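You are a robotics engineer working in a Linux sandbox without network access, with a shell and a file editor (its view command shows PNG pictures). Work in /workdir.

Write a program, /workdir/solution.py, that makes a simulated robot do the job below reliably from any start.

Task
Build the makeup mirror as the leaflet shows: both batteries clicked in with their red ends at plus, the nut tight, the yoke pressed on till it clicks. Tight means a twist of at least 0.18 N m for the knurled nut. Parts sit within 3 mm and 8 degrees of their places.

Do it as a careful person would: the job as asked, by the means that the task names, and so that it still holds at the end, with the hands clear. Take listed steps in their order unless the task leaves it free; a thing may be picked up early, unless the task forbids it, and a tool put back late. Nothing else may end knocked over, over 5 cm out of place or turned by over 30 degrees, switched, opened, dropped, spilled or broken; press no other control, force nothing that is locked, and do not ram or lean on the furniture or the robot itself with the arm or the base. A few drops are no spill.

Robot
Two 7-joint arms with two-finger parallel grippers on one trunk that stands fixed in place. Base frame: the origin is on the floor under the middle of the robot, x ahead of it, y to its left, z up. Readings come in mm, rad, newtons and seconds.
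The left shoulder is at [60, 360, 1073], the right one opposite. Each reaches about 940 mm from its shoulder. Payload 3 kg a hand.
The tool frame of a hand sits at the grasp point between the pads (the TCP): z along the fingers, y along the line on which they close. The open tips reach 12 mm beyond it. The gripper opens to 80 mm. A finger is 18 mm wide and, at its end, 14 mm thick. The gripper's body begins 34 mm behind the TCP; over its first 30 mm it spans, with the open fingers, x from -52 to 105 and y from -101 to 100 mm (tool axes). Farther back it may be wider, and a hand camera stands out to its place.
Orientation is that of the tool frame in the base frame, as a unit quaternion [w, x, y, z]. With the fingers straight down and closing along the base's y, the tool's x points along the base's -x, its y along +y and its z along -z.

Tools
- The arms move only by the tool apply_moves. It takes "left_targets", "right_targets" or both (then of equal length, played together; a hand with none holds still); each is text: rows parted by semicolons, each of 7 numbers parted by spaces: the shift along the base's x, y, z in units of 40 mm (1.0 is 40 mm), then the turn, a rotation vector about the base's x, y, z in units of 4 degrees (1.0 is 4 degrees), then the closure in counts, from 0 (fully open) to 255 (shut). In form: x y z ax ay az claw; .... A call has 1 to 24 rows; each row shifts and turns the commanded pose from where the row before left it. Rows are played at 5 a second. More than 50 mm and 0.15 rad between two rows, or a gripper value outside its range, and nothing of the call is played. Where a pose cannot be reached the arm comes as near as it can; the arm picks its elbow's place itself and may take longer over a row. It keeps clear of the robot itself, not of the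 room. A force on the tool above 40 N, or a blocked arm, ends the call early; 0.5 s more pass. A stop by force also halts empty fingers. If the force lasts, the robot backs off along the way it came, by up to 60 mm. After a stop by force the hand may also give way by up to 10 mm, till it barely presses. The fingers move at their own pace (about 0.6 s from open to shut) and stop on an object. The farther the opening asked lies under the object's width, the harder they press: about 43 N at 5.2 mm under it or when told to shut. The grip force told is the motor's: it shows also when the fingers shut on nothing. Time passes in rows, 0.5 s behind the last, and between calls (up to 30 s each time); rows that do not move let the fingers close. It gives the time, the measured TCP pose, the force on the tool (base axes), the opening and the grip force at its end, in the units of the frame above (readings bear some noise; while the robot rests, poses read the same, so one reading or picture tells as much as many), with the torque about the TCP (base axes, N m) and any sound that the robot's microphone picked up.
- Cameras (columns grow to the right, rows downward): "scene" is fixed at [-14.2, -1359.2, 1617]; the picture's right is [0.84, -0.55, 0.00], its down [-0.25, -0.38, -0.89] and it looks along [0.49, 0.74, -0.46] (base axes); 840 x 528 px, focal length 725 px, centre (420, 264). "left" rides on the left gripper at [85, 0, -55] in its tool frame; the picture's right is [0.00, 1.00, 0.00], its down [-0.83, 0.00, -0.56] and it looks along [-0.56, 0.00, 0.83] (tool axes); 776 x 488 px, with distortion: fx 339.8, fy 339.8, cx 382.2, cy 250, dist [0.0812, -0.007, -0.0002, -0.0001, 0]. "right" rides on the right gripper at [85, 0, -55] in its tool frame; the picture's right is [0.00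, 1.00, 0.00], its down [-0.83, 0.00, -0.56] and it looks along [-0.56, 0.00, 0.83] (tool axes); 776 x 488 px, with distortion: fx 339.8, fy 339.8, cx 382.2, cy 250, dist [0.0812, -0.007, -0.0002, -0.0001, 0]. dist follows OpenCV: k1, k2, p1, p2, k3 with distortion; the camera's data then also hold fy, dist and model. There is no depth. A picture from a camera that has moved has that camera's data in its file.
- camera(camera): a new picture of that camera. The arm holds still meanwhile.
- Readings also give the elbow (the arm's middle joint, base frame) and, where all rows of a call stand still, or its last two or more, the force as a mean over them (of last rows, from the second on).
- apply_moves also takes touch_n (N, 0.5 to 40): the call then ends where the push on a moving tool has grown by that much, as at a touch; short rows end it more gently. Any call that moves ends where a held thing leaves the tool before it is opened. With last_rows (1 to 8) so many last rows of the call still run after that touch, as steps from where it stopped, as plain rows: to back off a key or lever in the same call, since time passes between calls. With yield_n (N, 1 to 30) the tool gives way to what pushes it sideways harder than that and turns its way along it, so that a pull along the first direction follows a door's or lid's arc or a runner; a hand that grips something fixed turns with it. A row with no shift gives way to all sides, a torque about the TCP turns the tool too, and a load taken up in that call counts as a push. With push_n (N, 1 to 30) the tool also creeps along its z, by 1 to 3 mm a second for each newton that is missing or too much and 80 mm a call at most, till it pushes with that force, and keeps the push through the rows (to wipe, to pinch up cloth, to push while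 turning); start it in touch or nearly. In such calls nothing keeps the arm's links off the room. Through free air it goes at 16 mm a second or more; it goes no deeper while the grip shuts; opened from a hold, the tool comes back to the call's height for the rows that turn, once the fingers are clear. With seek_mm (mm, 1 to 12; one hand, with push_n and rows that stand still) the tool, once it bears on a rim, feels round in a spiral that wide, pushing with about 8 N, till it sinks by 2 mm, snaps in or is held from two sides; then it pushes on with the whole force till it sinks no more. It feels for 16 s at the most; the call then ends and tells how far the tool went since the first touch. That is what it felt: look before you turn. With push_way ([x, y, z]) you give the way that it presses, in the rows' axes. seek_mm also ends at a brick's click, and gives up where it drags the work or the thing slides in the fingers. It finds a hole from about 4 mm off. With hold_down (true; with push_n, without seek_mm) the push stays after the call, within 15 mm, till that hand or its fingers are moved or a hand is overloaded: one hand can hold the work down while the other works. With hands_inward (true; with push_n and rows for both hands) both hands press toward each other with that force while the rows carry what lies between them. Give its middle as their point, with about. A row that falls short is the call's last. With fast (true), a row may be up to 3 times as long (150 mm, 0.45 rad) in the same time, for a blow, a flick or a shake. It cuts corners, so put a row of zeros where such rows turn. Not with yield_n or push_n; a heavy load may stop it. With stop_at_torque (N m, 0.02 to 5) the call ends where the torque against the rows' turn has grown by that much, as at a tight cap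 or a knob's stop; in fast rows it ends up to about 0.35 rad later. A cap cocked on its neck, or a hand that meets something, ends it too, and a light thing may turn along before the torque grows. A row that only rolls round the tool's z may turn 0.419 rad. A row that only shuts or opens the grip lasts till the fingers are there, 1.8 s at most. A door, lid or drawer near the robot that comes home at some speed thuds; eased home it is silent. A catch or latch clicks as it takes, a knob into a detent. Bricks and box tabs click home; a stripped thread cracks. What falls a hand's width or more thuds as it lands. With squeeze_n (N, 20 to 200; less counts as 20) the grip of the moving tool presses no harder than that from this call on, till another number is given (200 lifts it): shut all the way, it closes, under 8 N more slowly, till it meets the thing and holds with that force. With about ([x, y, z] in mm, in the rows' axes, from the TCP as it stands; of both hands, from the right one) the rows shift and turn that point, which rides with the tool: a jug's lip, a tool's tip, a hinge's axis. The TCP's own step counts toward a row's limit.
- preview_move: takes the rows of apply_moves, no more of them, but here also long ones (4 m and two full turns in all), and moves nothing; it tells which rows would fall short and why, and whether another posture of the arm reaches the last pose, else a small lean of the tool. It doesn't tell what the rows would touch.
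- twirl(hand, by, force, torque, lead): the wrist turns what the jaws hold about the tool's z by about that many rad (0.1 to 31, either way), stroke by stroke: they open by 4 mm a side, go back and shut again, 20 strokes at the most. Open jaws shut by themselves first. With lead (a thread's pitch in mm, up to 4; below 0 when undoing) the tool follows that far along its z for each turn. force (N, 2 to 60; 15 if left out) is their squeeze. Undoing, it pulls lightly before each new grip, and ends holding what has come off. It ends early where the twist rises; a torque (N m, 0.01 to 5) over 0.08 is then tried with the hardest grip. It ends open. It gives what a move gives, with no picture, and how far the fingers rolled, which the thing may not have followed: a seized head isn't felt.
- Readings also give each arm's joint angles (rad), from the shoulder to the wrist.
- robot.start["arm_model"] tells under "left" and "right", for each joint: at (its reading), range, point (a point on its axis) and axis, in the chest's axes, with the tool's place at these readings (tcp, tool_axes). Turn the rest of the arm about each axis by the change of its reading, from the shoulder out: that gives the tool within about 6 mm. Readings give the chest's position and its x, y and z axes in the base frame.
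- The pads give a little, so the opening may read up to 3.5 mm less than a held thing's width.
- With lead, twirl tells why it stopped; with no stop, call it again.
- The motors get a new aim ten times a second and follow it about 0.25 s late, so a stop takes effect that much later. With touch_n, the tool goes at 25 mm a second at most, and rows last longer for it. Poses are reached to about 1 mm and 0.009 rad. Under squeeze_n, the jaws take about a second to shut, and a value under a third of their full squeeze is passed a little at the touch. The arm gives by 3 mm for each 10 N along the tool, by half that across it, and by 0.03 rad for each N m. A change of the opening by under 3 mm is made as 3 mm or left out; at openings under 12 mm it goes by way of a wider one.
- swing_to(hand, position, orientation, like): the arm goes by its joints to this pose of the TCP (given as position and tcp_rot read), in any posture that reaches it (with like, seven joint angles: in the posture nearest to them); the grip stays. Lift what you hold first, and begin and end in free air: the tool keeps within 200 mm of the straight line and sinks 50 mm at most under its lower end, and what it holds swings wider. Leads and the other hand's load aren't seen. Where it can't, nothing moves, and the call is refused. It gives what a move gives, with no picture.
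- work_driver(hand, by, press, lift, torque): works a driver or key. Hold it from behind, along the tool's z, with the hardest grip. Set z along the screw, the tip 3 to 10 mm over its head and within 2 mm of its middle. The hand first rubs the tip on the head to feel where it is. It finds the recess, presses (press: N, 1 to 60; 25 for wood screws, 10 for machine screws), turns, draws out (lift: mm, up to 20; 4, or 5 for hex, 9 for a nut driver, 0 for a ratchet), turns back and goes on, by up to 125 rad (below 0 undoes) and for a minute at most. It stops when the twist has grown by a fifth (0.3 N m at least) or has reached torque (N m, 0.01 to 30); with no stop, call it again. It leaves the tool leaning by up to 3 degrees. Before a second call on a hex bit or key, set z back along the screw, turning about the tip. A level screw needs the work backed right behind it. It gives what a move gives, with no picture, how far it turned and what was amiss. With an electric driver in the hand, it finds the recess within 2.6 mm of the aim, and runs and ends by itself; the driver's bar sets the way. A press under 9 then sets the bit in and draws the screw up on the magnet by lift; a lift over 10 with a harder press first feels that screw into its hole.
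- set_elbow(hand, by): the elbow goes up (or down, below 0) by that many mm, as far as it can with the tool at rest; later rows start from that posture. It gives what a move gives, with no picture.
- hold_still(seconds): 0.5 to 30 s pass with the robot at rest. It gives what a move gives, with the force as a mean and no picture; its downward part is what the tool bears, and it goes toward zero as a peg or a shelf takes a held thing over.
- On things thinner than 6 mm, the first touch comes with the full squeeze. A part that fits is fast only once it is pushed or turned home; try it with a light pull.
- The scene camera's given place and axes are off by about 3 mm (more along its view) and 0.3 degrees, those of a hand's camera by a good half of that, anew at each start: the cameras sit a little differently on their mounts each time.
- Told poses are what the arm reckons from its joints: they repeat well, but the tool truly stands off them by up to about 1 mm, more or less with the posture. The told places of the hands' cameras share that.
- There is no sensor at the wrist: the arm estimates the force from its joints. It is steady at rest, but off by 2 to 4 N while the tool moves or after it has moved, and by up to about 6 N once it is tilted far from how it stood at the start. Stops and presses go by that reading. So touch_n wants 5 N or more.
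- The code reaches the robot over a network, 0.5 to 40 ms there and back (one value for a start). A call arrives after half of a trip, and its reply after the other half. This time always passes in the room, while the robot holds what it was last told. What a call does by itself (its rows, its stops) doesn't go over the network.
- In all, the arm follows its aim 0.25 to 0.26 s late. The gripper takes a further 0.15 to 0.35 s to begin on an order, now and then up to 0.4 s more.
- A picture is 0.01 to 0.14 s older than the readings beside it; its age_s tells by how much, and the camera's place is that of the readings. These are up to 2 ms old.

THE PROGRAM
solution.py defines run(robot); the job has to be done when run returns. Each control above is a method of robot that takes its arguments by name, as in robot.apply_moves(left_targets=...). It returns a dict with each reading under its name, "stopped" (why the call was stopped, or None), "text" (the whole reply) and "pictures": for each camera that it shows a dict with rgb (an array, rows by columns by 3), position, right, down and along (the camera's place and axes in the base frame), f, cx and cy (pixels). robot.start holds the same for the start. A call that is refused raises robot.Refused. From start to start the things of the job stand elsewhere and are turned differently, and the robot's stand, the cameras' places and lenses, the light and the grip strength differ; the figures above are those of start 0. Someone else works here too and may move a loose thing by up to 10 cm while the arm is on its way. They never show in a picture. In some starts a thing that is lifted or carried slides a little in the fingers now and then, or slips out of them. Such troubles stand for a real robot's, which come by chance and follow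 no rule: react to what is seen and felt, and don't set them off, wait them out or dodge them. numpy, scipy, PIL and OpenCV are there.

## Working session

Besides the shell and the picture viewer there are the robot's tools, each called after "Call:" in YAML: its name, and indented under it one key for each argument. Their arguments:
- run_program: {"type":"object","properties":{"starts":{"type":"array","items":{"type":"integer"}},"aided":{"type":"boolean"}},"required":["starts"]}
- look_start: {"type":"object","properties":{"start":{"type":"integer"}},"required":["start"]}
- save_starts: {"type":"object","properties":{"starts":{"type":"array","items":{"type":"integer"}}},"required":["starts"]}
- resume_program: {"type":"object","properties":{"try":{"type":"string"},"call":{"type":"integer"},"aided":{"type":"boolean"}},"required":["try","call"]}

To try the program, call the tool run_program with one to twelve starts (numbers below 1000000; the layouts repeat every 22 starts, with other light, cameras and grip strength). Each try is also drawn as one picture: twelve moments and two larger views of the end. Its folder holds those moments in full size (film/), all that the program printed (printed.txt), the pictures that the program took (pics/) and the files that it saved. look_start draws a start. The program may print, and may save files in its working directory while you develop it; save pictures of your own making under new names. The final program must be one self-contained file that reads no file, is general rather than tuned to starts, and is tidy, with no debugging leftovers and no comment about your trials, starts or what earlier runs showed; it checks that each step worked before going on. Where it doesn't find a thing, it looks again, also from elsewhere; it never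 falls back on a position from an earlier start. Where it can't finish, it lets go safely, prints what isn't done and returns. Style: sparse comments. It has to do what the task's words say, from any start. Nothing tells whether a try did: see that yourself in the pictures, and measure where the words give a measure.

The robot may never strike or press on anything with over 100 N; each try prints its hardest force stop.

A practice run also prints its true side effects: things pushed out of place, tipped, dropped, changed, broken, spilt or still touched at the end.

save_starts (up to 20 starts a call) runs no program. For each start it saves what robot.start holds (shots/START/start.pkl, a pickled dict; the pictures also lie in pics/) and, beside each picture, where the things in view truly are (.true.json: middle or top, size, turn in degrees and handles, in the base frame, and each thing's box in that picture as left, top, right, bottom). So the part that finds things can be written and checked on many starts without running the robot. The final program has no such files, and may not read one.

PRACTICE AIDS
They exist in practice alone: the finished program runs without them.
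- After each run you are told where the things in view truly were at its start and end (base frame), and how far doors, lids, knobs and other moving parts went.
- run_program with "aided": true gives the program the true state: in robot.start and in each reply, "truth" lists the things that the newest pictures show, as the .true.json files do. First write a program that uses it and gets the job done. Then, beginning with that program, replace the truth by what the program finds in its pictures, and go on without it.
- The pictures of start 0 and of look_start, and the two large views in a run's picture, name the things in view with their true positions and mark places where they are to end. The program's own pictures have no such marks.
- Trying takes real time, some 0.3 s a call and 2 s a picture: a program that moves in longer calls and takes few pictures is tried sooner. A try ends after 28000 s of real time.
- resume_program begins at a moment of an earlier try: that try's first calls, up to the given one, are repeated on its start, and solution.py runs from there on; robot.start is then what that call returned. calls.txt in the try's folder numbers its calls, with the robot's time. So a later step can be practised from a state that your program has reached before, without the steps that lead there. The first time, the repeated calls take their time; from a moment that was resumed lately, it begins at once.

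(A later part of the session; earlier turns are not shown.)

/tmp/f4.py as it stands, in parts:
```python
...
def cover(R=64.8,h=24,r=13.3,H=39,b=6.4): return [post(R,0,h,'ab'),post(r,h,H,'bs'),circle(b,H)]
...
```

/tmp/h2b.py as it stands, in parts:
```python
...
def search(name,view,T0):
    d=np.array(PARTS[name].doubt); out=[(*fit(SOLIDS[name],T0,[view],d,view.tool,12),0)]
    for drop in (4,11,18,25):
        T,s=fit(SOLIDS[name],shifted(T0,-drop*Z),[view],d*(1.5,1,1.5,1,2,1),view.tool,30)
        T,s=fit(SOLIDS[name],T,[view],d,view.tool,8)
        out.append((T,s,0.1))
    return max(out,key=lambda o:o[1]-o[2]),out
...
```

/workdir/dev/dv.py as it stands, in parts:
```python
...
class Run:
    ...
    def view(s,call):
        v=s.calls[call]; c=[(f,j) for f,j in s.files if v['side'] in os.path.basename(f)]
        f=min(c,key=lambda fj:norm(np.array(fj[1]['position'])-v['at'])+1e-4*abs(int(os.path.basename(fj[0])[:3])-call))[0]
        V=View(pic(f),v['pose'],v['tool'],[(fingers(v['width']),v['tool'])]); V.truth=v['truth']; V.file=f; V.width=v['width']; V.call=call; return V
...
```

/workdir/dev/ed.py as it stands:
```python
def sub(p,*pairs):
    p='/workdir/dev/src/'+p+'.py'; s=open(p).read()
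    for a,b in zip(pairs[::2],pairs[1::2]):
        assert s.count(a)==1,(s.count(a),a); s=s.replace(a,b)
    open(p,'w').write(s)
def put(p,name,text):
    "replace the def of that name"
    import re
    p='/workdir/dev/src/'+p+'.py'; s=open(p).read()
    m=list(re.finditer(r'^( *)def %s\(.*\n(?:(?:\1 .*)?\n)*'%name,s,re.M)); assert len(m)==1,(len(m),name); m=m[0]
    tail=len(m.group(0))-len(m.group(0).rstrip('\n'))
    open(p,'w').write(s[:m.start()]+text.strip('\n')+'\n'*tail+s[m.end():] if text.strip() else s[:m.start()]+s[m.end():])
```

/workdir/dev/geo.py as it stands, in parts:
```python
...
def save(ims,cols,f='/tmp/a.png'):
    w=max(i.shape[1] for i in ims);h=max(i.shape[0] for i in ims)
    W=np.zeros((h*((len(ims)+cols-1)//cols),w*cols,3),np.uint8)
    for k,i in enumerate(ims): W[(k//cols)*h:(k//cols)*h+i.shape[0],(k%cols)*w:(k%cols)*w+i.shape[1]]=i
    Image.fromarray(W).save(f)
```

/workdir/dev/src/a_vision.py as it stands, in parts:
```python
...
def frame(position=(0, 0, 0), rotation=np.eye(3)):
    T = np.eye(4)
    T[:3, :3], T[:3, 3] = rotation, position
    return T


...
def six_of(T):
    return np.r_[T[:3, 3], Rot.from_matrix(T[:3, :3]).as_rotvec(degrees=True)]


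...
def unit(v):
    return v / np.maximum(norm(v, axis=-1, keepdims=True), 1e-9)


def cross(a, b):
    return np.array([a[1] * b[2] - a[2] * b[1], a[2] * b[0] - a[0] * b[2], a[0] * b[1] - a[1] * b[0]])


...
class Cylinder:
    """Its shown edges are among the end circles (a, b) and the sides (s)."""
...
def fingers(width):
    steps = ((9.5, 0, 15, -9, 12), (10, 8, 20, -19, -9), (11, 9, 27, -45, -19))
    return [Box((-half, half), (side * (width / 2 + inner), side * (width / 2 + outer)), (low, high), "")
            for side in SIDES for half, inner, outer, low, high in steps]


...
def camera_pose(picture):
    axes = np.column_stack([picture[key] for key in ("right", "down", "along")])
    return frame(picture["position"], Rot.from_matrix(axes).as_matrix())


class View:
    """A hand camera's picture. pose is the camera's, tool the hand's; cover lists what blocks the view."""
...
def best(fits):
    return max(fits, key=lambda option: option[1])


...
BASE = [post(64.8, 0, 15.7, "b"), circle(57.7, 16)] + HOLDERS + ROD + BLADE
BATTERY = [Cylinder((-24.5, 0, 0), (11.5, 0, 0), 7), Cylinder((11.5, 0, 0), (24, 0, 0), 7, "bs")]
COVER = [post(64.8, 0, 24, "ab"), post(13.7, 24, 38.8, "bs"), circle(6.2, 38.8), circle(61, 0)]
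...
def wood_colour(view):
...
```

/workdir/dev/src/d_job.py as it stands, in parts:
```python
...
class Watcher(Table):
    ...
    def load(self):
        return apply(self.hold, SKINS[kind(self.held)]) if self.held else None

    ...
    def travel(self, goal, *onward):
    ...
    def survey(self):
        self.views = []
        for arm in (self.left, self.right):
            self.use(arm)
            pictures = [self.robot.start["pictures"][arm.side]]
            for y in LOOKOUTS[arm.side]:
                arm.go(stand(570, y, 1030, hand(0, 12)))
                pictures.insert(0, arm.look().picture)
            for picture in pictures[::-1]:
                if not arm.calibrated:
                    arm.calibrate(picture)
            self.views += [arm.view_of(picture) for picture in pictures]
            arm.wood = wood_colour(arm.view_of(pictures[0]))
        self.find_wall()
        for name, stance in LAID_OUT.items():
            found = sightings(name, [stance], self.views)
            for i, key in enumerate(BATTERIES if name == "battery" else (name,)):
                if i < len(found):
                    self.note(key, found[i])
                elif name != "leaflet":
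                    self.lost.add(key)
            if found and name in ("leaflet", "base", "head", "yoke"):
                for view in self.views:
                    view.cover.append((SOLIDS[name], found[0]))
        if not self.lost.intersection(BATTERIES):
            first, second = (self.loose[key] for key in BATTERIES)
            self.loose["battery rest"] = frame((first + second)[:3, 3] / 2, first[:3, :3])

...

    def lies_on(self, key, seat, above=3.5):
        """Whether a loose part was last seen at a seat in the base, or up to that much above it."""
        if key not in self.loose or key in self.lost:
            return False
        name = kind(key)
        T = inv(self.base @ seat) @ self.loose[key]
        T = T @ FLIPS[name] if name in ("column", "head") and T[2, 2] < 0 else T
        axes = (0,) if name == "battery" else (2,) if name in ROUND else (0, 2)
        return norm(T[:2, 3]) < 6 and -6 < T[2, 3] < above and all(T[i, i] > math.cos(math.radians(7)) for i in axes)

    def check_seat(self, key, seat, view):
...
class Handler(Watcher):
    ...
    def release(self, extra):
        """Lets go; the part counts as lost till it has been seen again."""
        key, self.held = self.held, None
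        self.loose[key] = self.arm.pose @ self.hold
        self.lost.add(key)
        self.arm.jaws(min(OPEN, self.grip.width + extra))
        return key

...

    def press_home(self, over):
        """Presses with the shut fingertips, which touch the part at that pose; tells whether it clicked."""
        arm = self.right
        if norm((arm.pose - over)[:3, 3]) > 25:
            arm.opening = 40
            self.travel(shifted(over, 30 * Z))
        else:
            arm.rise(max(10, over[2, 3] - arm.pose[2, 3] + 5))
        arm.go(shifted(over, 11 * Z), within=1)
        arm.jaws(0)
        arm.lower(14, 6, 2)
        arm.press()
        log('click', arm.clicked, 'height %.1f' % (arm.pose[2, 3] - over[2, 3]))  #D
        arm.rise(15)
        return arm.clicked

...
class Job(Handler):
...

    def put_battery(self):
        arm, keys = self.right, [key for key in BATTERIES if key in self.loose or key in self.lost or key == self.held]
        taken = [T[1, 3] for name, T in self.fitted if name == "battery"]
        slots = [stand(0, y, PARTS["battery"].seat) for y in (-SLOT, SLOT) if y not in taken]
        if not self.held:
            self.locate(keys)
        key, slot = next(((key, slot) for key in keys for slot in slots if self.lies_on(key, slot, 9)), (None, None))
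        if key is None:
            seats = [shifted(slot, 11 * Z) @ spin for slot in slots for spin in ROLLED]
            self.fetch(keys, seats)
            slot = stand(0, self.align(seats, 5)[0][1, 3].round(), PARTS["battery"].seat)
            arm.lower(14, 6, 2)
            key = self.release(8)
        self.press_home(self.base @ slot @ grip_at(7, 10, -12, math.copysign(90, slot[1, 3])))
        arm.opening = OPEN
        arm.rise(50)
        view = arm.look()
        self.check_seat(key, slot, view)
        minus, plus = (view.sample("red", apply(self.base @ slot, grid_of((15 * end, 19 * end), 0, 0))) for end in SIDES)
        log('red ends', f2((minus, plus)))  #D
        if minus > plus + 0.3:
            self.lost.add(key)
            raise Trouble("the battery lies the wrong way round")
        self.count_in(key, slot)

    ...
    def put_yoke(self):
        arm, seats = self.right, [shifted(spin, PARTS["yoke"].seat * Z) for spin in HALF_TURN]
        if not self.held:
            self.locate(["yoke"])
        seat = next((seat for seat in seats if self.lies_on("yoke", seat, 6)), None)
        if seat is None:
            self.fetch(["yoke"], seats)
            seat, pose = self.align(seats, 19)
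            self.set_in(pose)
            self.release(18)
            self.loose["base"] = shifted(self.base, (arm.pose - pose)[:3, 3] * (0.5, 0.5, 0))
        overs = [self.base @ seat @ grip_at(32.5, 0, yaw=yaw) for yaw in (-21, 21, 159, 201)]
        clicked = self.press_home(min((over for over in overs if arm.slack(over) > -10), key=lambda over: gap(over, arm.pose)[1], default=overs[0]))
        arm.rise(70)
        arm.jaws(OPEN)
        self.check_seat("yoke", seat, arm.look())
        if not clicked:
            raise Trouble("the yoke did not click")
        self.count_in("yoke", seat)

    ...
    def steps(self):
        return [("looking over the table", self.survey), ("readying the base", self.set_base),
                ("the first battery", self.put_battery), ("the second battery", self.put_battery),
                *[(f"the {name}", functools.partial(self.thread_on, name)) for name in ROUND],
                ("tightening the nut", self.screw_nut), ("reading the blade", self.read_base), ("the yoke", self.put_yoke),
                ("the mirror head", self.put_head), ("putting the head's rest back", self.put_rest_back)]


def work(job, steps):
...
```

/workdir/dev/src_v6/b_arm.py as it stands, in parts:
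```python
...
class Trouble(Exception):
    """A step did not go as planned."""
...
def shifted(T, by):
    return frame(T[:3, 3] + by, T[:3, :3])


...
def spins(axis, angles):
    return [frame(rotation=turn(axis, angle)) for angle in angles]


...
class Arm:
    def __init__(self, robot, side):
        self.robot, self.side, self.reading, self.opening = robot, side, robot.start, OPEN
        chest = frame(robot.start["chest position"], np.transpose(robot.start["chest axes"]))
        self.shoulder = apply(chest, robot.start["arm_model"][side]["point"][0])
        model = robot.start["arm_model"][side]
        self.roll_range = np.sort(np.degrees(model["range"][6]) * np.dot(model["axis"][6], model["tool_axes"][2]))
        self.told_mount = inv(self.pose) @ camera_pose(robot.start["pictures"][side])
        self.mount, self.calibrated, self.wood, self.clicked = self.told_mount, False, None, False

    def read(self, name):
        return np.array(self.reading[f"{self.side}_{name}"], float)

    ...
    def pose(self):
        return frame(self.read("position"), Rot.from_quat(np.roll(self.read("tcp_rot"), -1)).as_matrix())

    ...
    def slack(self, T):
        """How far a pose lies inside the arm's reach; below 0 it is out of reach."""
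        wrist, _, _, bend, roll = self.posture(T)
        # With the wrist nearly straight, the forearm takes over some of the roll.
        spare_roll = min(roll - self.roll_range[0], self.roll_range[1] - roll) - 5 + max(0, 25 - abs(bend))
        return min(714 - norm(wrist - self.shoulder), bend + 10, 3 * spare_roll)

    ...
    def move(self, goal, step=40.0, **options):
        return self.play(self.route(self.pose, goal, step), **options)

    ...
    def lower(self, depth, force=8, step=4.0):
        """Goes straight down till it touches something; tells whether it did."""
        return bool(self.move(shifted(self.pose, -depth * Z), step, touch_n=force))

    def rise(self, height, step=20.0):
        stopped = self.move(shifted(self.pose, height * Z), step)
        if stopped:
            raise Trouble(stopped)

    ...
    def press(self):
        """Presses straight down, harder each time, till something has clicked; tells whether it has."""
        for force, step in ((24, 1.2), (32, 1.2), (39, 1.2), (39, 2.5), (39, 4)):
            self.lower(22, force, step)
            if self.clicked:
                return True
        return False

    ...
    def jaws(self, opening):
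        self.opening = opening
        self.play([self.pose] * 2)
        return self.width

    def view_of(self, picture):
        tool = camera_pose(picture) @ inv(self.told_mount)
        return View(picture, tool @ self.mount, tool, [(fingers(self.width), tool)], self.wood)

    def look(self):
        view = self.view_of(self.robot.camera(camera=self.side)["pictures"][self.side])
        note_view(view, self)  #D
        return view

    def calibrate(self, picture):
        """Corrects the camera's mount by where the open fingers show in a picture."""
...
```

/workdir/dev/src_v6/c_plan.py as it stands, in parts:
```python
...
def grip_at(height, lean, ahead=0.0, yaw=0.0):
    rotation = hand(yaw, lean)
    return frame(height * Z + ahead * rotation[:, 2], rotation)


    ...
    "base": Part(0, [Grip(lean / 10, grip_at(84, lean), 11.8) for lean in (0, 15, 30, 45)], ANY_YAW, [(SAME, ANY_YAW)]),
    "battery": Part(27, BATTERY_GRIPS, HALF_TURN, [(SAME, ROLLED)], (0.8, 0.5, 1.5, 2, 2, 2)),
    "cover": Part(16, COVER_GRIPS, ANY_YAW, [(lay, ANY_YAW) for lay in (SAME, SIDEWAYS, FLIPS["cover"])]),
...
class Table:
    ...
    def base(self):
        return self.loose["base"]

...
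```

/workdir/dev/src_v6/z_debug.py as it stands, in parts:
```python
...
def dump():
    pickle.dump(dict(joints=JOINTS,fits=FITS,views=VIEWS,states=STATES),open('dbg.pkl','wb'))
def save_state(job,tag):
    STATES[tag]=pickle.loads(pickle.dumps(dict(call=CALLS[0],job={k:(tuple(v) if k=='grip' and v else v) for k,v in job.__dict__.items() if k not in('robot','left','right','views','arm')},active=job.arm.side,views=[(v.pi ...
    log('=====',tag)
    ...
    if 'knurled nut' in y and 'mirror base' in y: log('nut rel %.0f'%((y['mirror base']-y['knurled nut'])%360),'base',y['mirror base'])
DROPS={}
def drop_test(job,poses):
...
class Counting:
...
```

Call:
resume_program:
  try: "044_start76"
  call: 74
  aided: true

```text
start 76: the program ran to its end; ended at 98 s after 1 calls; force stops 0; side effects: none; picture: runs/045_start76/film.png
truly, at the start (base frame, mm): mirror base middle [738.0, -209.0, 794.0], turned 2.0 degrees; battery cover middle [781.0, 86.0, 759.0], turned 95.0 degrees; column middle [643.0, -235.0, 752.0], turned 101.0 degrees; mirror head middle [847.0, -400.0, 813.0], turned -98.0 degrees; battery middle [571.0, 15.0, 755.0], turned -94.0 degrees; battery middle [615.0, 12.0, 755.0], turned 86.0 degrees; knurled nut middle [667.0, 197.0, 746.0], turned 63.0 degrees; yoke middle [610.0, -363.0, 797.0], turned -118.0 degrees; battery rest middle [593.0, 14.0, 746.0], turned -94.0 degrees; yoke rest middle [610.0, -363.0, 752.0], turned -118.0 degrees; mirror rest middle [847.0, -400.0, 779.0], turned -98.0 degrees
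truly, at the end (base frame, mm): mirror base middle [738.0, -209.0, 794.0], turned 2.0 degrees; battery cover middle [781.0, 86.0, 759.0], turned 95.0 degrees; column middle [643.0, -235.0, 752.0], turned 101.0 degrees; mirror head middle [847.0, -400.0, 813.0], turned -98.0 degrees; battery middle [745.0, -235.0, 771.0], turned 4.0 degrees; battery middle [737.0, -182.0, 767.0], turned 1.0 degrees; knurled nut middle [667.0, 197.0, 746.0], turned 63.0 degrees; yoke middle [610.0, -363.0, 797.0], turned -118.0 degrees; yoke rest middle [610.0, -363.0, 752.0], turned -118.0 degrees; mirror rest middle [847.0, -400.0, 779.0], turned -98.0 degrees; battery rest middle [593.0, 13.0, 746.0], turned -94.0 degrees; mirror leaflet middle [1030.0, 16.0, 873.0], turned -94.0 degrees
[('mirror base', [738.0, -209.0, 794.0], 2.0, 0), ('battery', [745.0, -235.0, 771.0], 4.0, 23), ('battery', [737.0, -182.0, 767.0], 1.0, 11)]
```

Call:
resume_program:
  try: "044_start69"
  call: 73
  aided: true

```text
start 69: the program ran to its end; ended at 98 s after 1 calls; force stops 0; side effects: none; picture: runs/046_start69/film.png
truly, at the start (base frame, mm): mirror base middle [674.0, -212.0, 794.0], turned -101.0 degrees; battery cover middle [723.0, 16.0, 759.0], turned -101.0 degrees; column middle [566.0, -121.0, 752.0], turned 26.0 degrees; mirror head middle [774.0, -492.0, 813.0], turned -81.0 degrees; battery middle [552.0, -18.0, 755.0], turned -90.0 degrees; battery middle [596.0, -18.0, 755.0], turned 90.0 degrees; knurled nut middle [590.0, 173.0, 746.0], turned -120.0 degrees; yoke middle [596.0, -417.0, 797.0], turned -103.0 degrees; yoke rest middle [596.0, -417.0, 752.0], turned -103.0 degrees; battery rest middle [574.0, -18.0, 746.0], turned -90.0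 degrees; mirror rest middle [774.0, -492.0, 779.0], turned -81.0 degrees
truly, at the end (base frame, mm): mirror base middle [674.0, -212.0, 794.0], turned -101.0 degrees; battery cover middle [723.0, 16.0, 759.0], turned -101.0 degrees; column middle [566.0, -121.0, 752.0], turned 26.0 degrees; mirror head middle [774.0, -492.0, 813.0], turned -81.0 degrees; battery middle [648.0, -211.0, 773.0], turned -97.0 degrees; battery middle [700.0, -217.0, 767.0], turned -101.0 degrees; knurled nut middle [590.0, 173.0, 746.0], turned -120.0 degrees; yoke middle [596.0, -417.0, 797.0], turned -103.0 degrees; battery rest middle [574.0, -20.0, 746.0], turned -90.0 degrees; yoke rest middle [596.0, -417.0, 752.0], turned -103.0 degrees; mirror rest middle [774.0, -492.0, 779.0], turned -81.0 degrees
[('mirror base', [674.0, -212.0, 794.0], -101.0, 0), ('battery', [648.0, -211.0, 773.0], -97.0, 18), ('battery', [700.0, -217.0, 767.0], -101.0, 21)]
```

```bash
cd /workdir; dev/mk x1; python3 - <<'EOF'
from PIL import Image; import glob
ims=[Image.open(sorted(glob.glob('/workdir/runs/%s/pics/*right.png'%r))[-1]).rotate(180).crop((138,20,638,400)).resize((750,570),Image.LANCZOS) for r in ('045_start76','046_start69')]
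o=Image.new('RGB',(1500,570)); [o.paste(im,(750*i,0)) for i,im in enumerate(ims)]; o.save('/tmp/a.png')
EOF
```

```text
2037 lines
```

View /tmp/a.png

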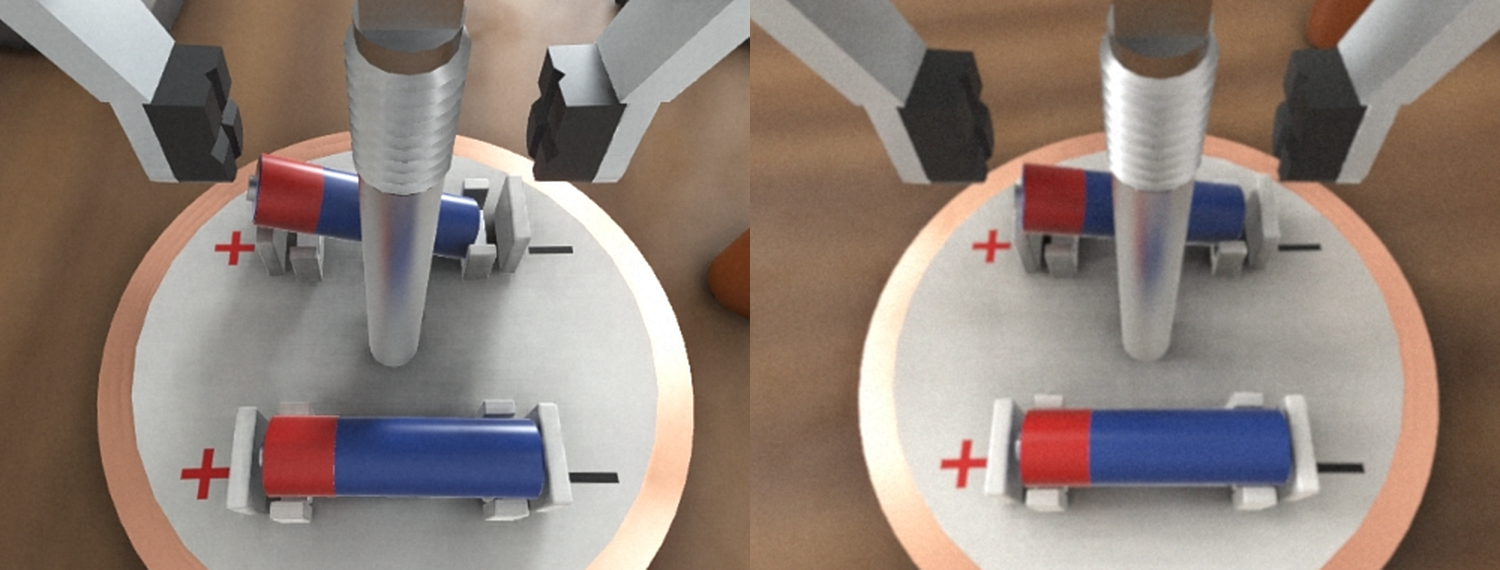

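```bash
cd /workdir; cat > solution.py <<'EOF'
def run(robot):
    def look(tag):
        r=robot.camera(camera='right')
        print(tag,[(t['centre'],t['yaw'],t['tilt']) for t in r['truth'] if t['name']=='battery'])
    look('touch')
    r=robot.apply_moves(right_targets='0 0 0 0 0 0 71;0 0 0 0 0 0 71'); print(r['right_position'],r['right_grip_width']); look('open')
    r=robot.apply_moves(right_targets='0 0 .25 0 0 0 71'); print(r['right_position'],r['right_grip_width']); look('up')
EOF
```

```text
(no output)
```

Call:
resume_program:
  try: "044_start76"
  call: 71
  aided: true

```text
start 76: the program ran to its end; ended at 97 s after 5 calls; force stops 0; side effects: none; picture: runs/047_start76/film.png
truly, at the start (base frame, mm): mirror base middle [738.0, -209.0, 794.0], turned 2.0 degrees; battery cover middle [781.0, 86.0, 759.0], turned 95.0 degrees; column middle [643.0, -235.0, 752.0], turned 101.0 degrees; mirror head middle [847.0, -400.0, 813.0], turned -98.0 degrees; battery middle [571.0, 15.0, 755.0], turned -94.0 degrees; battery middle [615.0, 12.0, 755.0], turned 86.0 degrees; knurled nut middle [667.0, 197.0, 746.0], turned 63.0 degrees; yoke middle [610.0, -363.0, 797.0], turned -118.0 degrees; battery rest middle [593.0, 14.0, 746.0], turned -94.0 degrees; yoke rest middle [610.0, -363.0, 752.0], turned -118.0 degrees; mirror rest middle [847.0, -400.0, 779.0], turned -98.0 degrees
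truly, at the end (base frame, mm): mirror base middle [738.0, -209.0, 794.0], turned 2.0 degrees; battery cover middle [781.0, 86.0, 759.0], turned 95.0 degrees; column middle [643.0, -235.0, 752.0], turned 101.0 degrees; mirror head middle [847.0, -400.0, 813.0], turned -98.0 degrees; battery middle [739.0, -236.0, 774.0], turned 2.0 degrees; battery middle [737.0, -182.0, 767.0], turned 1.0 degrees; knurled nut middle [667.0, 197.0, 746.0], turned 63.0 degrees; yoke middle [610.0, -363.0, 797.0], turned -118.0 degrees; yoke rest middle [610.0, -363.0, 752.0], turned -118.0 degrees; mirror rest middle [847.0, -400.0, 779.0], turned -98.0 degrees; battery rest middle [593.0, 13.0, 746.0], turned -94.0 degrees; mirror leaflet middle [1030.0, 16.0, 873.0], turned -94.0 degrees
touch [([741.0, -235.0, 777.0], 2.0, 16), ([737.0, -182.0, 767.0], 1.0, 11)]
[739.9, -235.5, 783.7] 57.6
open [([739.0, -236.0, 774.0], 2.0, 16), ([737.0, -182.0, 767.0], 1.0, 11)]
[739.9, -236.2, 793.7] 57.6
up [([739.0, -236.0, 774.0], 2.0, 16), ([737.0, -182.0, 767.0], 1.0, 11)]
```

Call:
resume_program:
  try: "044_start69"
  call: 69
  aided: true

```text
start 69: the program ran to its end; ended at 96 s after 5 calls; force stops 0; side effects: none; picture: runs/048_start69/film.png
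truly, at the start (base frame, mm): mirror base middle [674.0, -212.0, 794.0], turned -101.0 degrees; battery cover middle [723.0, 16.0, 759.0], turned -101.0 degrees; column middle [566.0, -121.0, 752.0], turned 26.0 degrees; mirror head middle [774.0, -492.0, 813.0], turned -81.0 degrees; battery middle [552.0, -18.0, 755.0], turned -90.0 degrees; battery middle [596.0, -18.0, 755.0], turned 90.0 degrees; knurled nut middle [590.0, 173.0, 746.0], turned -120.0 degrees; yoke middle [596.0, -417.0, 797.0], turned -103.0 degrees; yoke rest middle [596.0, -417.0, 752.0], turned -103.0 degrees; battery rest middle [574.0, -18.0, 746.0], turned -90.0 degrees; mirror rest middle [774.0, -492.0, 779.0], turned -81.0 degrees
truly, at the end (base frame, mm): mirror base middle [674.0, -212.0, 794.0], turned -101.0 degrees; battery cover middle [723.0, 16.0, 759.0], turned -101.0 degrees; column middle [566.0, -121.0, 752.0], turned 26.0 degrees; mirror head middle [774.0, -492.0, 813.0], turned -81.0 degrees; battery middle [648.0, -211.0, 773.0], turned -97.0 degrees; battery middle [700.0, -217.0, 767.0], turned -101.0 degrees; knurled nut middle [590.0, 173.0, 746.0], turned -120.0 degrees; yoke middle [596.0, -417.0, 797.0], turned -103.0 degrees; battery rest middle [574.0, -20.0, 746.0], turned -90.0 degrees; yoke rest middle [596.0, -417.0, 752.0], turned -103.0 degrees; mirror rest middle [774.0, -492.0, 779.0], turned -81.0 degrees
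touch [([650.0, -210.0, 778.0], -101.0, 17), ([701.0, -217.0, 767.0], -101.0, 21)]
[648.5, -209.8, 785.6] 57.6
open [([648.0, -211.0, 773.0], -97.0, 18), ([700.0, -217.0, 767.0], -101.0, 21)]
[648.3, -209.9, 795.1] 57.6
up [([648.0, -211.0, 773.0], -97.0, 18), ([700.0, -217.0, 767.0], -101.0, 21)]
```

```bash
cd /workdir; dev/mk x1; python3 - <<'EOF'
from PIL import Image; import glob
fs=[f for r in ('047_start76','048_start69') for f in sorted(glob.glob('/workdir/runs/%s/pics/*right.png'%r))[-3:]]
ims=[Image.open(f).rotate(180).crop((238,50,538,250)).resize((600,400),Image.LANCZOS) for f in fs]
o=Image.new('RGB',(1800,800)); [o.paste(im,(600*(i%3),400*(i//3))) for i,im in enumerate(ims)]; o.save('/tmp/a.png')
EOF
```

```text
2037 lines
```

View /tmp/a.png

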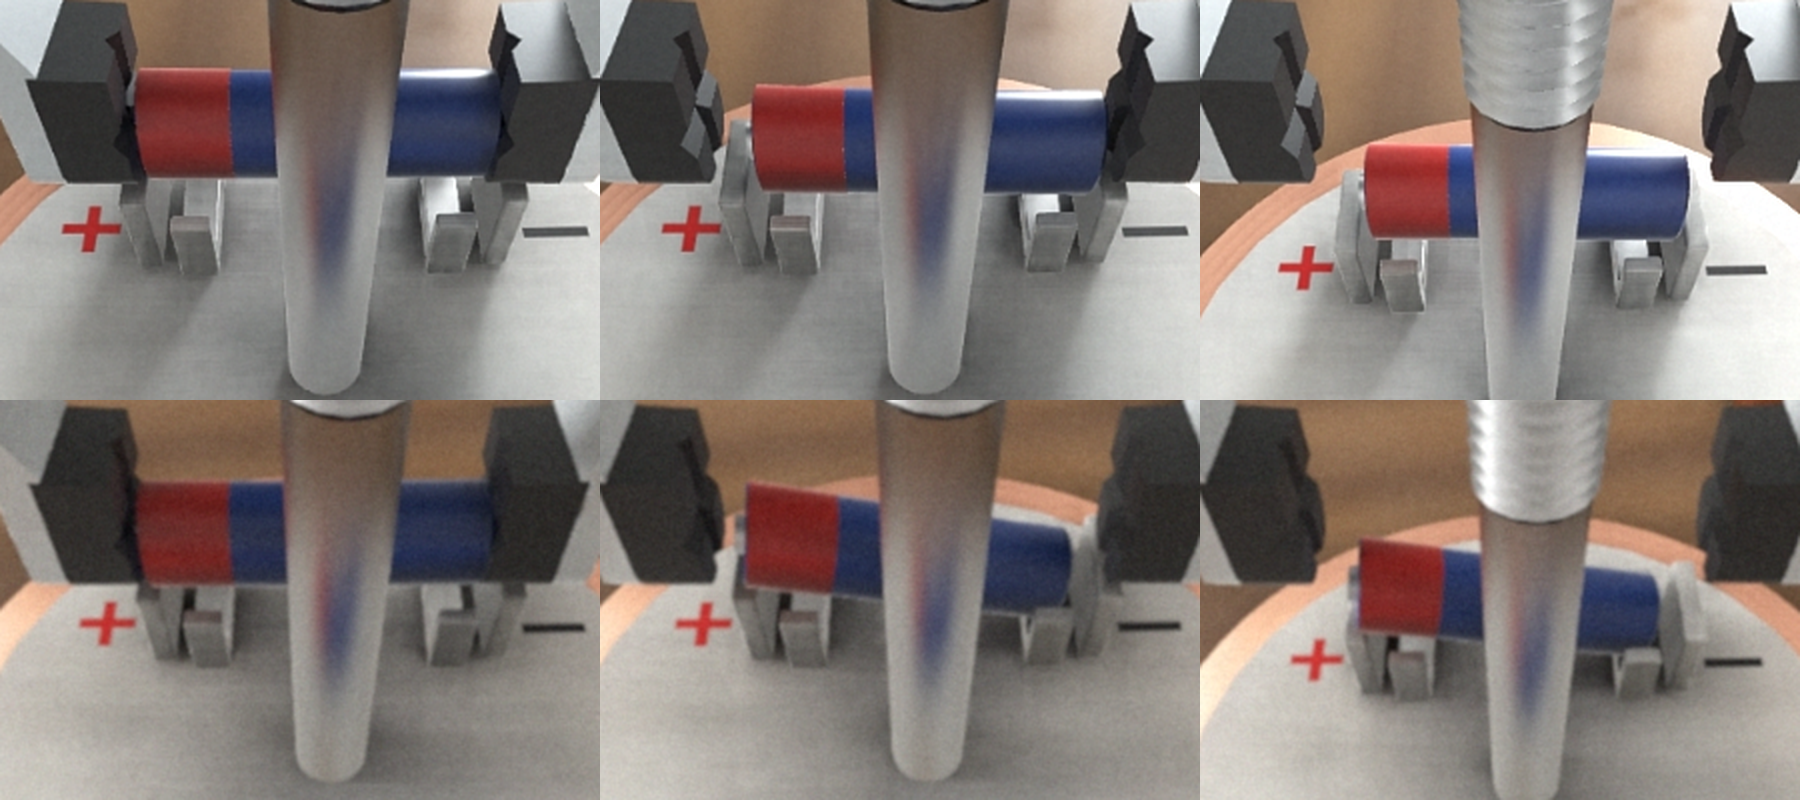

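```bash
cd /workdir; cat > /tmp/s.py <<'EOF'
exec(open('/workdir/dev/dv.py').read())
import re
rows=[]
for d in sorted(glob.glob('/workdir/runs/04[24]_start*/dbg.pkl')):
    D=pickle.load(open(d,'rb')); J={j['call']:j for j in D['joints']}
    L=open(d[:-7]+'log.txt').read()
    for v in D['views']:
        c=v['call']
        if v['side']!='right' or c-1 not in J: continue
        p=np.array(J[c-1]['right_position']); R=Rot.from_quat(np.roll(J[c-1]['right_tcp_rot'],-1)).as_matrix()
        mm=re.search(r'^\[%d\]   mv r t\d+ (\d+)'%(c-1),L,re.M)
        if mm: rows.append((int(mm[1]),norm(v['tool'][:3,3]-p),gap(v['tool'],frame(p,R))[1]))
rows=np.array(rows)
for lo,hi in((1,2),(3,5),(6,12),(13,24),(25,60)):
    r=rows[(rows[:,0]>=lo)&(rows[:,0]<=hi)]; print(lo,hi,len(r),'mm pct50,90,99',np.percentile(r[:,1],[50,90,99]),'deg',np.percentile(r[:,2],[50,90,99]))
r=Run('044_start76'); v=r.view(67); print({k:x for k,x in v.picture.items() if k!='rgb'}); print(v.tool[:3,3]); J={j['call']:j for j in r.d['joints']}; print([ (c,J[c]['right_position']) for c in (66,67,68) if c in J])
EOF
python3 /tmp/s.py; sed -n 64,68p runs/044_start76/calls.txt
```

```text
1 2 98 mm pct50,90,99 [1.47 2.35 2.78] deg [0.1  0.17 0.23]
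3 5 285 mm pct50,90,99 [1.35 2.11 2.57] deg [0.1  0.17 0.22]
6 12 287 mm pct50,90,99 [0.94 2.07 2.69] deg [0.1  0.15 0.21]
13 24 228 mm pct50,90,99 [1.37 2.03 2.61] deg [0.1  0.17 0.27]
25 60 123 mm pct50,90,99 [1.52 2.46 2.81] deg [0.1  0.17 0.21]
{'position': [737.1, -159.8, 875.3], 'right': [0.9993, 0.0365, -0.0038], 'down': [0.034, -0.8781, 0.4773], 'along': [0.0142, -0.477, -0.8788], 'f': 339.8, 'cx': 382.2, 'cy': 250.0, 'fy': 339.8, 'dist': [0.0812, -0.007, -0.0002, -0.0001, 0], 'model': 'radial', 'age_s': 0.029}
[ 740.78 -238.82  812.07]
[(66, [739.2, -237.8, 812.7]), (68, [740.1, -236.0, 812.1])]
64 79.7 s preview_move
65 85.2 s apply_moves
66 89.1 s apply_moves
67 89.4 s camera
68 90.8 s apply_moves
```

```bash
cd /workdir; cat > /tmp/s.py <<'EOF'
exec(open('/workdir/dev/dv.py').read())
import re
for d in sorted(glob.glob('/workdir/runs/04[24]_start*/dbg.pkl'))[-9:]:
    D=pickle.load(open(d,'rb')); J={j['call']:j for j in D['joints']}
    out=[]
    for v in D['views']:
        c=v['call']
        if v['side']!='right' or c-1 not in J: continue
        p=np.array(J[c-1]['right_position']); R=Rot.from_quat(np.roll(J[c-1]['right_tcp_rot'],-1)).as_matrix()
        out.append(six_of(inv(frame(p,R))@v['tool']))
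    out=np.array(out); told=D['states']['looking over the table']['arms']['right']['told_mount']
    print(d.split('/')[-2],len(out),'mean',out.mean(0),'sd',out.std(0),'told',told[:3,3])
    if 'start76' in d: print(out[:14])
EOF
python3 /tmp/s.py; python3 - <<'EOF'
import pickle,numpy as np
s=pickle.load(open('/workdir/shots/3/start.pkl','rb'))
print(s['right_position'],s['right_tcp_rot'],{k:v for k,v in s['pictures']['right'].items() if k!='rgb'}, s['arm_model']['right']['tcp'], s['chest position'])
EOF
```

```text
042_start59 67 mean [-0.21  0.66 -0.16  0.04  0.03 -0.04] sd [0.61 0.61 0.23 0.05 0.05 0.05] told [ 85.7  -0.4 -54.7]
042_start60 52 mean [-0.99  0.92 -0.17 -0.02 -0.09  0.06] sd [0.75 0.63 0.26 0.07 0.07 0.04] told [ 85.9   -0.87 -55.  ]
042_start61 52 mean [ 1.08 -0.07 -0.18  0.01 -0.06  0.01] sd [0.71 0.71 0.22 0.07 0.05 0.06] told [ 83.59  -0.13 -54.77]
042_start63 48 mean [ 0.4   0.77  0.17 -0.01 -0.05  0.02] sd [0.37 0.64 0.2  0.07 0.07 0.05] told [ 84.91  -0.9  -55.13]
044_start69 91 mean [ 0.63  0.76 -0.2  -0.02 -0.    0.  ] sd [0.75 1.   0.27 0.05 0.06 0.06] told [ 84.7  -1.2 -54.6]
044_start74 58 mean [ 0.3   0.79  0.08  0.09 -0.02 -0.01] sd [0.52 0.57 0.32 0.06 0.07 0.05] told [ 85.1   -0.94 -55.  ]
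044_start76 104 mean [ 0.07  0.74  0.11 -0.06 -0.   -0.01] sd [0.69 0.77 0.35 0.07 0.07 0.07] told [ 85.01  -0.93 -55.03]
[[-0.5  -0.27  0.04 -0.04 -0.03 -0.  ]
 [-0.07 -0.1  -0.11 -0.11 -0.    0.09]
 [ 0.13  0.04  0.46 -0.01  0.02  0.04]
 [ 0.75  0.49 -0.23  0.    0.05 -0.06]
 [-0.03  2.12  0.43 -0.12  0.05 -0.05]
 [ 0.36  1.89  0.03 -0.11  0.05  0.06]
 [ 0.1   1.75  0.33 -0.17  0.06 -0.04]
 [ 1.03  0.92 -0.43 -0.09  0.07  0.02]
 [ 1.13  0.76  0.41 -0.09  0.06  0.04]
 [ 0.32  2.21  0.33 -0.11  0.06 -0.05]
 [ 0.3   1.97  0.22 -0.09 -0.02 -0.02]
 [ 0.2   1.93  0.08 -0.11  0.07  0.01]
 [-1.14  1.54  0.51 -0.07 -0.12 -0.15]
 [-0.97  1.05 -0.29 -0.09 -0.07  0.05]]
044_start77 46 mean [ 0.3  -1.23 -0.17 -0.03 -0.01 -0.01] sd [0.69 0.77 0.36 0.06 0.07 0.03] told [ 84.5   0.9 -54.8]
044_start84 44 mean [ 0.89 -0.01  0.28 -0.02  0.07 -0.02] sd [0.78 0.74 0.39 0.07 0.07 0.05] told [ 84.1   -0.24 -55.  ]
[585.9, -341.2, 1069.8] [0.0, 0.0, 1.0, 0.0] {'position': array([ 499.9, -341.9, 1124.6]), 'right': array([ 4.e-04,  1.e+00, -7.e-04]), 'down': array([0.826 , 0.    , 0.5636]), 'along': array([ 5.636e-01, -7.000e-04, -8.260e-01]), 'f': 339.8, 'cx': 382.2, 'cy': 250.0, 'fy': 339.8, 'dist': array([ 0.0812, -0.007 , -0.0002, -0.0001,  0.    ]), 'model': 'radial', 'age_s': 0.016} [585.9, -341.0, -3.1] [-0.2, 0.1, 1072.9]
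```

```bash
cd /workdir; cat > /tmp/s.py <<'EOF'
exec(open('/workdir/dev/dv.py').read())
import re
A=[];B=[]
for d in sorted(glob.glob('/workdir/runs/04[024]_start*/dbg.pkl')):
    D=pickle.load(open(d,'rb')); J={j['call']:j for j in D['joints']}; V={v['call']:v for v in D['views']}
    a=[];b=[]
    for mm in re.finditer(r'^\[(\d+)\] (measure (\S+) (base|nut|column|cover|head)|held (nut|column|battery)) .*err \((\S+) (\S+) (\S+)\)',open(d[:-7]+'log.txt').read(),re.M):
        c=int(mm[1]); e=np.array([float(mm[i]) for i in (6,7,8)])
        if c not in V or V[c]['side']!='right' or c-1 not in J or norm(e)>5 or (mm[3] and float(mm[3])<0.55): continue
        a.append(V[c]['tool'][:3,3]-J[c-1]['right_position']); b.append(e)
    a,b=np.array(a),np.array(b)
    print(d.split('/')[-2],len(a),'cam err mean',b.mean(0),'sd',b.std(0),'| reading-based mean',(b-a).mean(0),'sd',(b-a).std(0))
    A.append(a-a.mean(0));B.append(b-b.mean(0))
A,B=np.concatenate(A),np.concatenate(B)
print('slope',(A*B).sum(0)/(A*A).sum(0),'sd cam',B.std(0),'sd reading',(B-A).std(0))
EOF
python3 /tmp/s.py | tail -14
```

```text
042_start49 36 cam err mean [-0.3   1.11 -0.25] sd [0.91 0.99 1.03] | reading-based mean [-0.3  -0.08 -0.26] sd [0.69 0.77 1.04]
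042_start50 14 cam err mean [ 0.25 -0.9  -0.94] sd [1.07 0.86 1.21] | reading-based mean [-0.49 -0.61 -1.12] sd [0.67 0.87 1.14]
042_start53 41 cam err mean [-1.44 -0.18  0.17] sd [0.55 0.76 0.84] | reading-based mean [-0.26  0.22  0.49] sd [0.48 0.56 0.93]
042_start57 69 cam err mean [ 0.63 -0.85  0.63] sd [1.23 1.09 0.71] | reading-based mean [0.09 0.01 0.37] sd [0.63 0.5  0.58]
042_start59 42 cam err mean [-1.   -0.25  0.31] sd [0.5  0.65 0.92] | reading-based mean [-0.03 -0.08  0.24] sd [0.52 0.66 0.9 ]
042_start60 39 cam err mean [-0.81 -1.09 -0.05] sd [0.81 0.75 1.05] | reading-based mean [ 0.1  -0.19  0.06] sd [0.76 0.58 1.09]
042_start61 38 cam err mean [ 1.26 -0.45  0.13] sd [1.32 1.02 0.92] | reading-based mean [ 0.49 -0.26 -0.29] sd [0.61 0.56 0.83]
042_start63 39 cam err mean [-1.06 -1.45 -0.35] sd [1.02 1.03 0.68] | reading-based mean [-0.77 -0.57 -0.28] sd [0.68 0.69 0.68]
044_start69 47 cam err mean [-0.72 -1.36  0.53] sd [1.09 1.13 0.92] | reading-based mean [-0.42 -0.27  0.26] sd [0.74 0.58 0.93]
044_start74 41 cam err mean [-0.69 -0.7  -0.19] sd [0.71 0.59 0.72] | reading-based mean [-0.26 -0.06 -0.06] sd [0.66 0.69 0.76]
044_start76 46 cam err mean [-0.15 -1.11 -0.02] sd [1.13 1.   0.75] | reading-based mean [-0.36 -0.1   0.05] sd [0.63 0.74 0.74]
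044_start77 37 cam err mean [1.24 0.7  0.44] sd [1.   0.86 0.68] | reading-based mean [ 0.24 -0.13  0.24] sd [0.55 0.49 0.65]
044_start84 35 cam err mean [ 0.5  -0.94 -0.07] sd [1.09 1.04 1.06] | reading-based mean [-0.49 -0.52 -0.02] sd [0.58 0.63 0.97]
slope [0.94 0.93 0.71] sd cam [0.94 0.93 0.89] sd reading [0.62 0.61 0.87]
```

```bash
cd /workdir; cat > /tmp/e.py <<'EOF'
exec(open('/workdir/dev/ed.py').read())
put('b_arm','view_of','''    def view_of(self, picture, tool):
        return View(picture, tool @ self.mount, tool, [(fingers(self.width), tool)], self.wood)
''')
sub('b_arm','''["pictures"][self.side])
''','''["pictures"][self.side], self.pose)
''','''        self.told_mount = inv(self.pose) @ camera_pose(robot.start["pictures"][side])
        self.mount, self.calibrated, self.wood, self.clicked = self.told_mount, False, None, False
''','''        self.mount = inv(self.pose) @ camera_pose(robot.start["pictures"][side])
        self.first_shot = robot.start["pictures"][side], self.pose
        self.calibrated, self.wood, self.clicked = False, None, False
''')
put('b_arm','calibrate','''    def calibrate(self, picture, tool):
        """Corrects the camera's mount by where the open fingers show in a picture."""
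        camera = tool @ self.mount
        seen, share = fit(PADS, tool, [View(picture, camera, tool)], np.array([1.5, 1.5, 2.5, 0.15, 0.15, 0.15]), camera, 30)
        log('calib', self.side, f2(six_of(inv(tool) @ seen)), '%.2f' % share)  #D
        if share > 0.65:
            self.mount, self.calibrated = inv(seen) @ camera, True
''')
sub('d_job','''            pictures = [self.robot.start["pictures"][arm.side]]
''','''            shots = [arm.first_shot]
''','''                pictures.insert(0, arm.look().picture)
            for picture in pictures[::-1]:
                if not arm.calibrated:
                    arm.calibrate(picture)
            self.views += [arm.view_of(picture) for picture in pictures]
            arm.wood = wood_colour(arm.view_of(pictures[0]))
''','''                shots.insert(0, (arm.look().picture, arm.pose))
            for shot in shots[::-1]:
                if not arm.calibrated:
                    arm.calibrate(*shot)
            self.views += [arm.view_of(*shot) for shot in shots]
            arm.wood = wood_colour(arm.view_of(*shots[0]))
''')
sub('z_debug','told_mount=a.told_mount,','')
EOF
python3 /tmp/e.py; dev/mk x1; grep -n told_mount dev/src/*.py dev/*.py | head
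cat > /tmp/s.py <<'EOF'
exec(open('/workdir/dev/dv.py').read())
import re
R=collections.defaultdict(list)
for d in sorted(glob.glob('/workdir/runs/04[024]_start*/dbg.pkl')):
    D=pickle.load(open(d,'rb')); J={j['call']:j for j in D['joints']}; V={v['call']:v for v in D['views']}
    for mm in re.finditer(r'^\[(\d+)\] (measure (\S+)|held) (base|nut|column|cover|head|yoke|battery)( \d)? \((\S+) (\S+) (\S+)\) .*err \((\S+) (\S+) (\S+)\)',open(d[:-7]+'log.txt').read(),re.M):
        c=int(mm[1]); e=np.array([float(mm[i]) for i in (9,10,11)]); p=np.array([float(mm[i]) for i in (6,7,8)])
        if c not in V or V[c]['side']!='right' or c-1 not in J or norm(e)>6 or (mm[3] and float(mm[3])<0.45): continue
        e=e-(V[c]['tool'][:3,3]-J[c-1]['right_position'])
        s=p-V[c]['pose'][:3,3]; h=unit(s*(1,1,0)); side=np.cross(Z,h)
        R[mm[4],mm[2][:4],int(norm(s)>135)].append([e@h,e@side,e[2],norm(s)])
for k in sorted(R): r=np.array(R[k]); print(k,len(r),'mean (away, side, z, dist)',r.mean(0),'sd',r.std(0)[:3])
EOF
python3 /tmp/s.py
```

```text
2036 lines
dev/final_v5.py:649:        self.told_mount = inv(self.pose) @ camera_pose(robot.start["pictures"][side])
dev/final_v5.py:650:        self.mount, self.calibrated, self.wood, self.clicked = self.told_mount, False, None, False
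dev/final_v5.py:788:        tool = camera_pose(picture) @ inv(self.told_mount)
dev/final_v5.py:798:        tool = camera @ inv(self.told_mount)
('base', 'held', 1) 24 mean (away, side, z, dist) [ -0.56  -0.03  -0.58 164.88] sd [0.46 0.5  0.49]
('base', 'meas', 1) 498 mean (away, side, z, dist) [ -0.49  -0.     0.49 222.95] sd [0.64 0.6  0.62]
('battery', 'held', 0) 114 mean (away, side, z, dist) [  0.12  -0.13  -1.4  106.66] sd [1.03 0.55 0.97]
('battery', 'meas', 0) 62 mean (away, side, z, dist) [ -0.23  -0.04  -0.69 120.99] sd [0.87 0.63 0.72]
('battery', 'meas', 1) 70 mean (away, side, z, dist) [ -0.6    0.    -0.31 158.04] sd [0.67 0.67 0.71]
('column', 'held', 0) 55 mean (away, side, z, dist) [ -0.31   0.1   -0.63 114.97] sd [0.88 0.45 0.59]
('column', 'meas', 0) 25 mean (away, side, z, dist) [ -0.59   0.17  -0.07 128.19] sd [0.41 0.49 0.46]
('column', 'meas', 1) 34 mean (away, side, z, dist) [ -0.46   0.04   0.02 166.37] sd [0.65 0.57 0.73]
('cover', 'held', 1) 59 mean (away, side, z, dist) [ -0.61   0.     0.21 143.33] sd [0.54 0.5  0.78]
('cover', 'meas', 1) 61 mean (away, side, z, dist) [ -0.67  -0.15   0.64 187.65] sd [0.38 0.63 0.43]
('head', 'held', 0) 32 mean (away, side, z, dist) [ -0.26   0.03  -0.8  131.37] sd [0.4  0.52 0.51]
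('head', 'held', 1) 13 mean (away, side, z, dist) [ -0.39   0.27  -0.75 142.03] sd [0.44 0.36 0.44]
('head', 'meas', 1) 42 mean (away, side, z, dist) [  0.     0.02  -0.99 174.  ] sd [0.77 0.5  0.47]
('nut', 'held', 0) 48 mean (away, side, z, dist) [ -0.62   0.16  -0.45 110.36] sd [0.5  0.44 0.5 ]
('nut', 'meas', 0) 26 mean (away, side, z, dist) [ -0.46  -0.11  -0.33 126.51] sd [0.46 0.6  0.51]
('nut', 'meas', 1) 31 mean (away, side, z, dist) [ -0.55  -0.23   0.1  164.56] sd [0.47 0.53 0.5 ]
('yoke', 'held', 0) 59 mean (away, side, z, dist) [ -1.61   0.57  -0.54 110.35] sd [0.53 0.45 0.44]
('yoke', 'meas', 0) 21 mean (away, side, z, dist) [ -0.93   0.23  -0.15 125.49] sd [0.5  0.48 0.3 ]
('yoke', 'meas', 1) 21 mean (away, side, z, dist) [ -0.65   0.29  -0.45 164.26] sd [0.39 0.54 0.24]
```

```bash
cd /workdir; cat > /tmp/e.py <<'EOF'
exec(open('/workdir/dev/ed.py').read())
put('d_job','press_home','''    def hover(self, over):
        """Brings the empty hand a little above a pose."""
        arm = self.right
        if norm((arm.pose - over)[:3, 3]) > 25:
            arm.opening = 56
            self.travel(shifted(over, 30 * Z))
        else:
            arm.rise(max(10, over[2, 3] - arm.pose[2, 3] + 5))
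        arm.go(shifted(over, 14 * Z), within=1)

    def press_home(self):
        """Presses on what is below with the shut fingertips; tells whether it clicked."""
        arm = self.right
        arm.jaws(0)
        arm.lower(17, 6, 2)
        arm.press()
        log('click', arm.clicked, 'height %.1f' % arm.pose[2, 3])  #D
        arm.rise(15)
        return arm.clicked
''')
sub('d_job','''    def put_battery(self):''','''    def level_battery(self, slot):
        """Hovers over the battery on its clips; an end that lies on its end wall is pushed off that."""
        arm, expected = self.right, self.base @ shifted(slot, 5 * Z)
        over = self.base @ slot @ grip_at(7, 10, -12, math.copysign(90, slot[1, 3]))
        for _ in range(4):
            self.hover(over)
            view = arm.look()
            view.cover.append((ROD + BLADE, self.base))
            T, share = best(fit(BATTERY, expected @ spin, [view], np.array([2, 0.5, 1.5, 0.1, 3, 1])) for spin in spins(Y, (0, -9, 9)))
            log('level %.2f' % share, f1(six_of(inv(expected) @ T)))  #D
            if share < 0.38:
                raise Trouble("the battery is not on its clips")
            if abs(T[2, 0]) < math.sin(math.radians(5)):
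                return
            arm.jaws(70)
            arm.move(shifted(over, Z - math.copysign(2, T[2, 0]) * self.base[:3, 0]), 4, touch_n=10)
            arm.jaws(53)
            arm.jaws(58)
        raise Trouble("the battery lies askew on its clips")

    def put_battery(self):''',
'''        self.press_home(self.base @ slot @ grip_at(7, 10, -12, math.copysign(90, slot[1, 3])))
''','''        self.level_battery(slot)
        self.press_home()
''',
'''        clicked = self.press_home(min((over for over in overs if arm.slack(over) > -10), key=lambda over: gap(over, arm.pose)[1], default=overs[0]))
''','''        self.hover(min((over for over in overs if arm.slack(over) > -10), key=lambda over: gap(over, arm.pose)[1], default=overs[0]))
        clicked = self.press_home()
''','''            arm.lower(14, 6, 2)
            key = self.release(8)
''','''            if SKEW: arm.go(shifted(arm.pose, SKEW.pop(0) * self.base[:3, 0]), within=0.6)  #D
            arm.lower(14, 6, 2)
            key = self.release(8)
''','''        axes = (0,) if name == "battery" else (2,) if name in ROUND else (0, 2)
        return norm(T[:2, 3]) < 6 and -6 < T[2, 3] < above and all(T[i, i] > math.cos(math.radians(7)) for i in axes)
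''','''        axes = (0,) if name == "battery" else (2,) if name in ROUND else (0, 2)
        return norm(T[:2, 3]) < 6 and -6 < T[2, 3] < above and all(T[i, i] > math.cos(math.radians(askew)) for i in axes)
''','def lies_on(self, key, seat, above=3.5):','def lies_on(self, key, seat, above=3.5, askew=7):',
'''or up to that much above it."""''','''at most that high above it and that much askew."""''','self.lies_on(key, slot, 9)','self.lies_on(key, slot, 10, 16)')
sub('a_vision','BATTERY = [Cylinder((-24.5, 0, 0), (11.5, 0, 0), 7), Cylinder((11.5, 0, 0), (24, 0, 0), 7, "bs")]','BATTERY = [Cylinder((-24.5, 0, 0), (11.5, 0, 0), 6.9), Cylinder((11.5, 0, 0), (24, 0, 0), 6.9, "bs")]')
sub('c_plan','(0.8, 0.5, 1.5, 2, 2, 2)','(0.3, 0.3, 1.5, 2, 2, 2)')
sub('z_debug','DROPS={}','DROPS={}; SKEW=[]')
EOF
python3 /tmp/e.py; cat > dev/src/x3.py <<'EOF'

def run(robot):
    robot=Counting(robot); job=Job(robot); t=_time.time()
    k=int(abs(robot.start['right_position'][0])*10)%3
    SKEW.extend([(3,-3),(-2.5,2.5),(4.5,-4.5)][k]); print(SKEW)
    try: work(job, job.steps()[:4])
    except Exception: log(traceback.format_exc()); print(traceback.format_exc()[-400:])
    log('real time %.0f'%(_time.time()-t)); dump()
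EOF
dev/mk x3
```

```text
2062 lines
```

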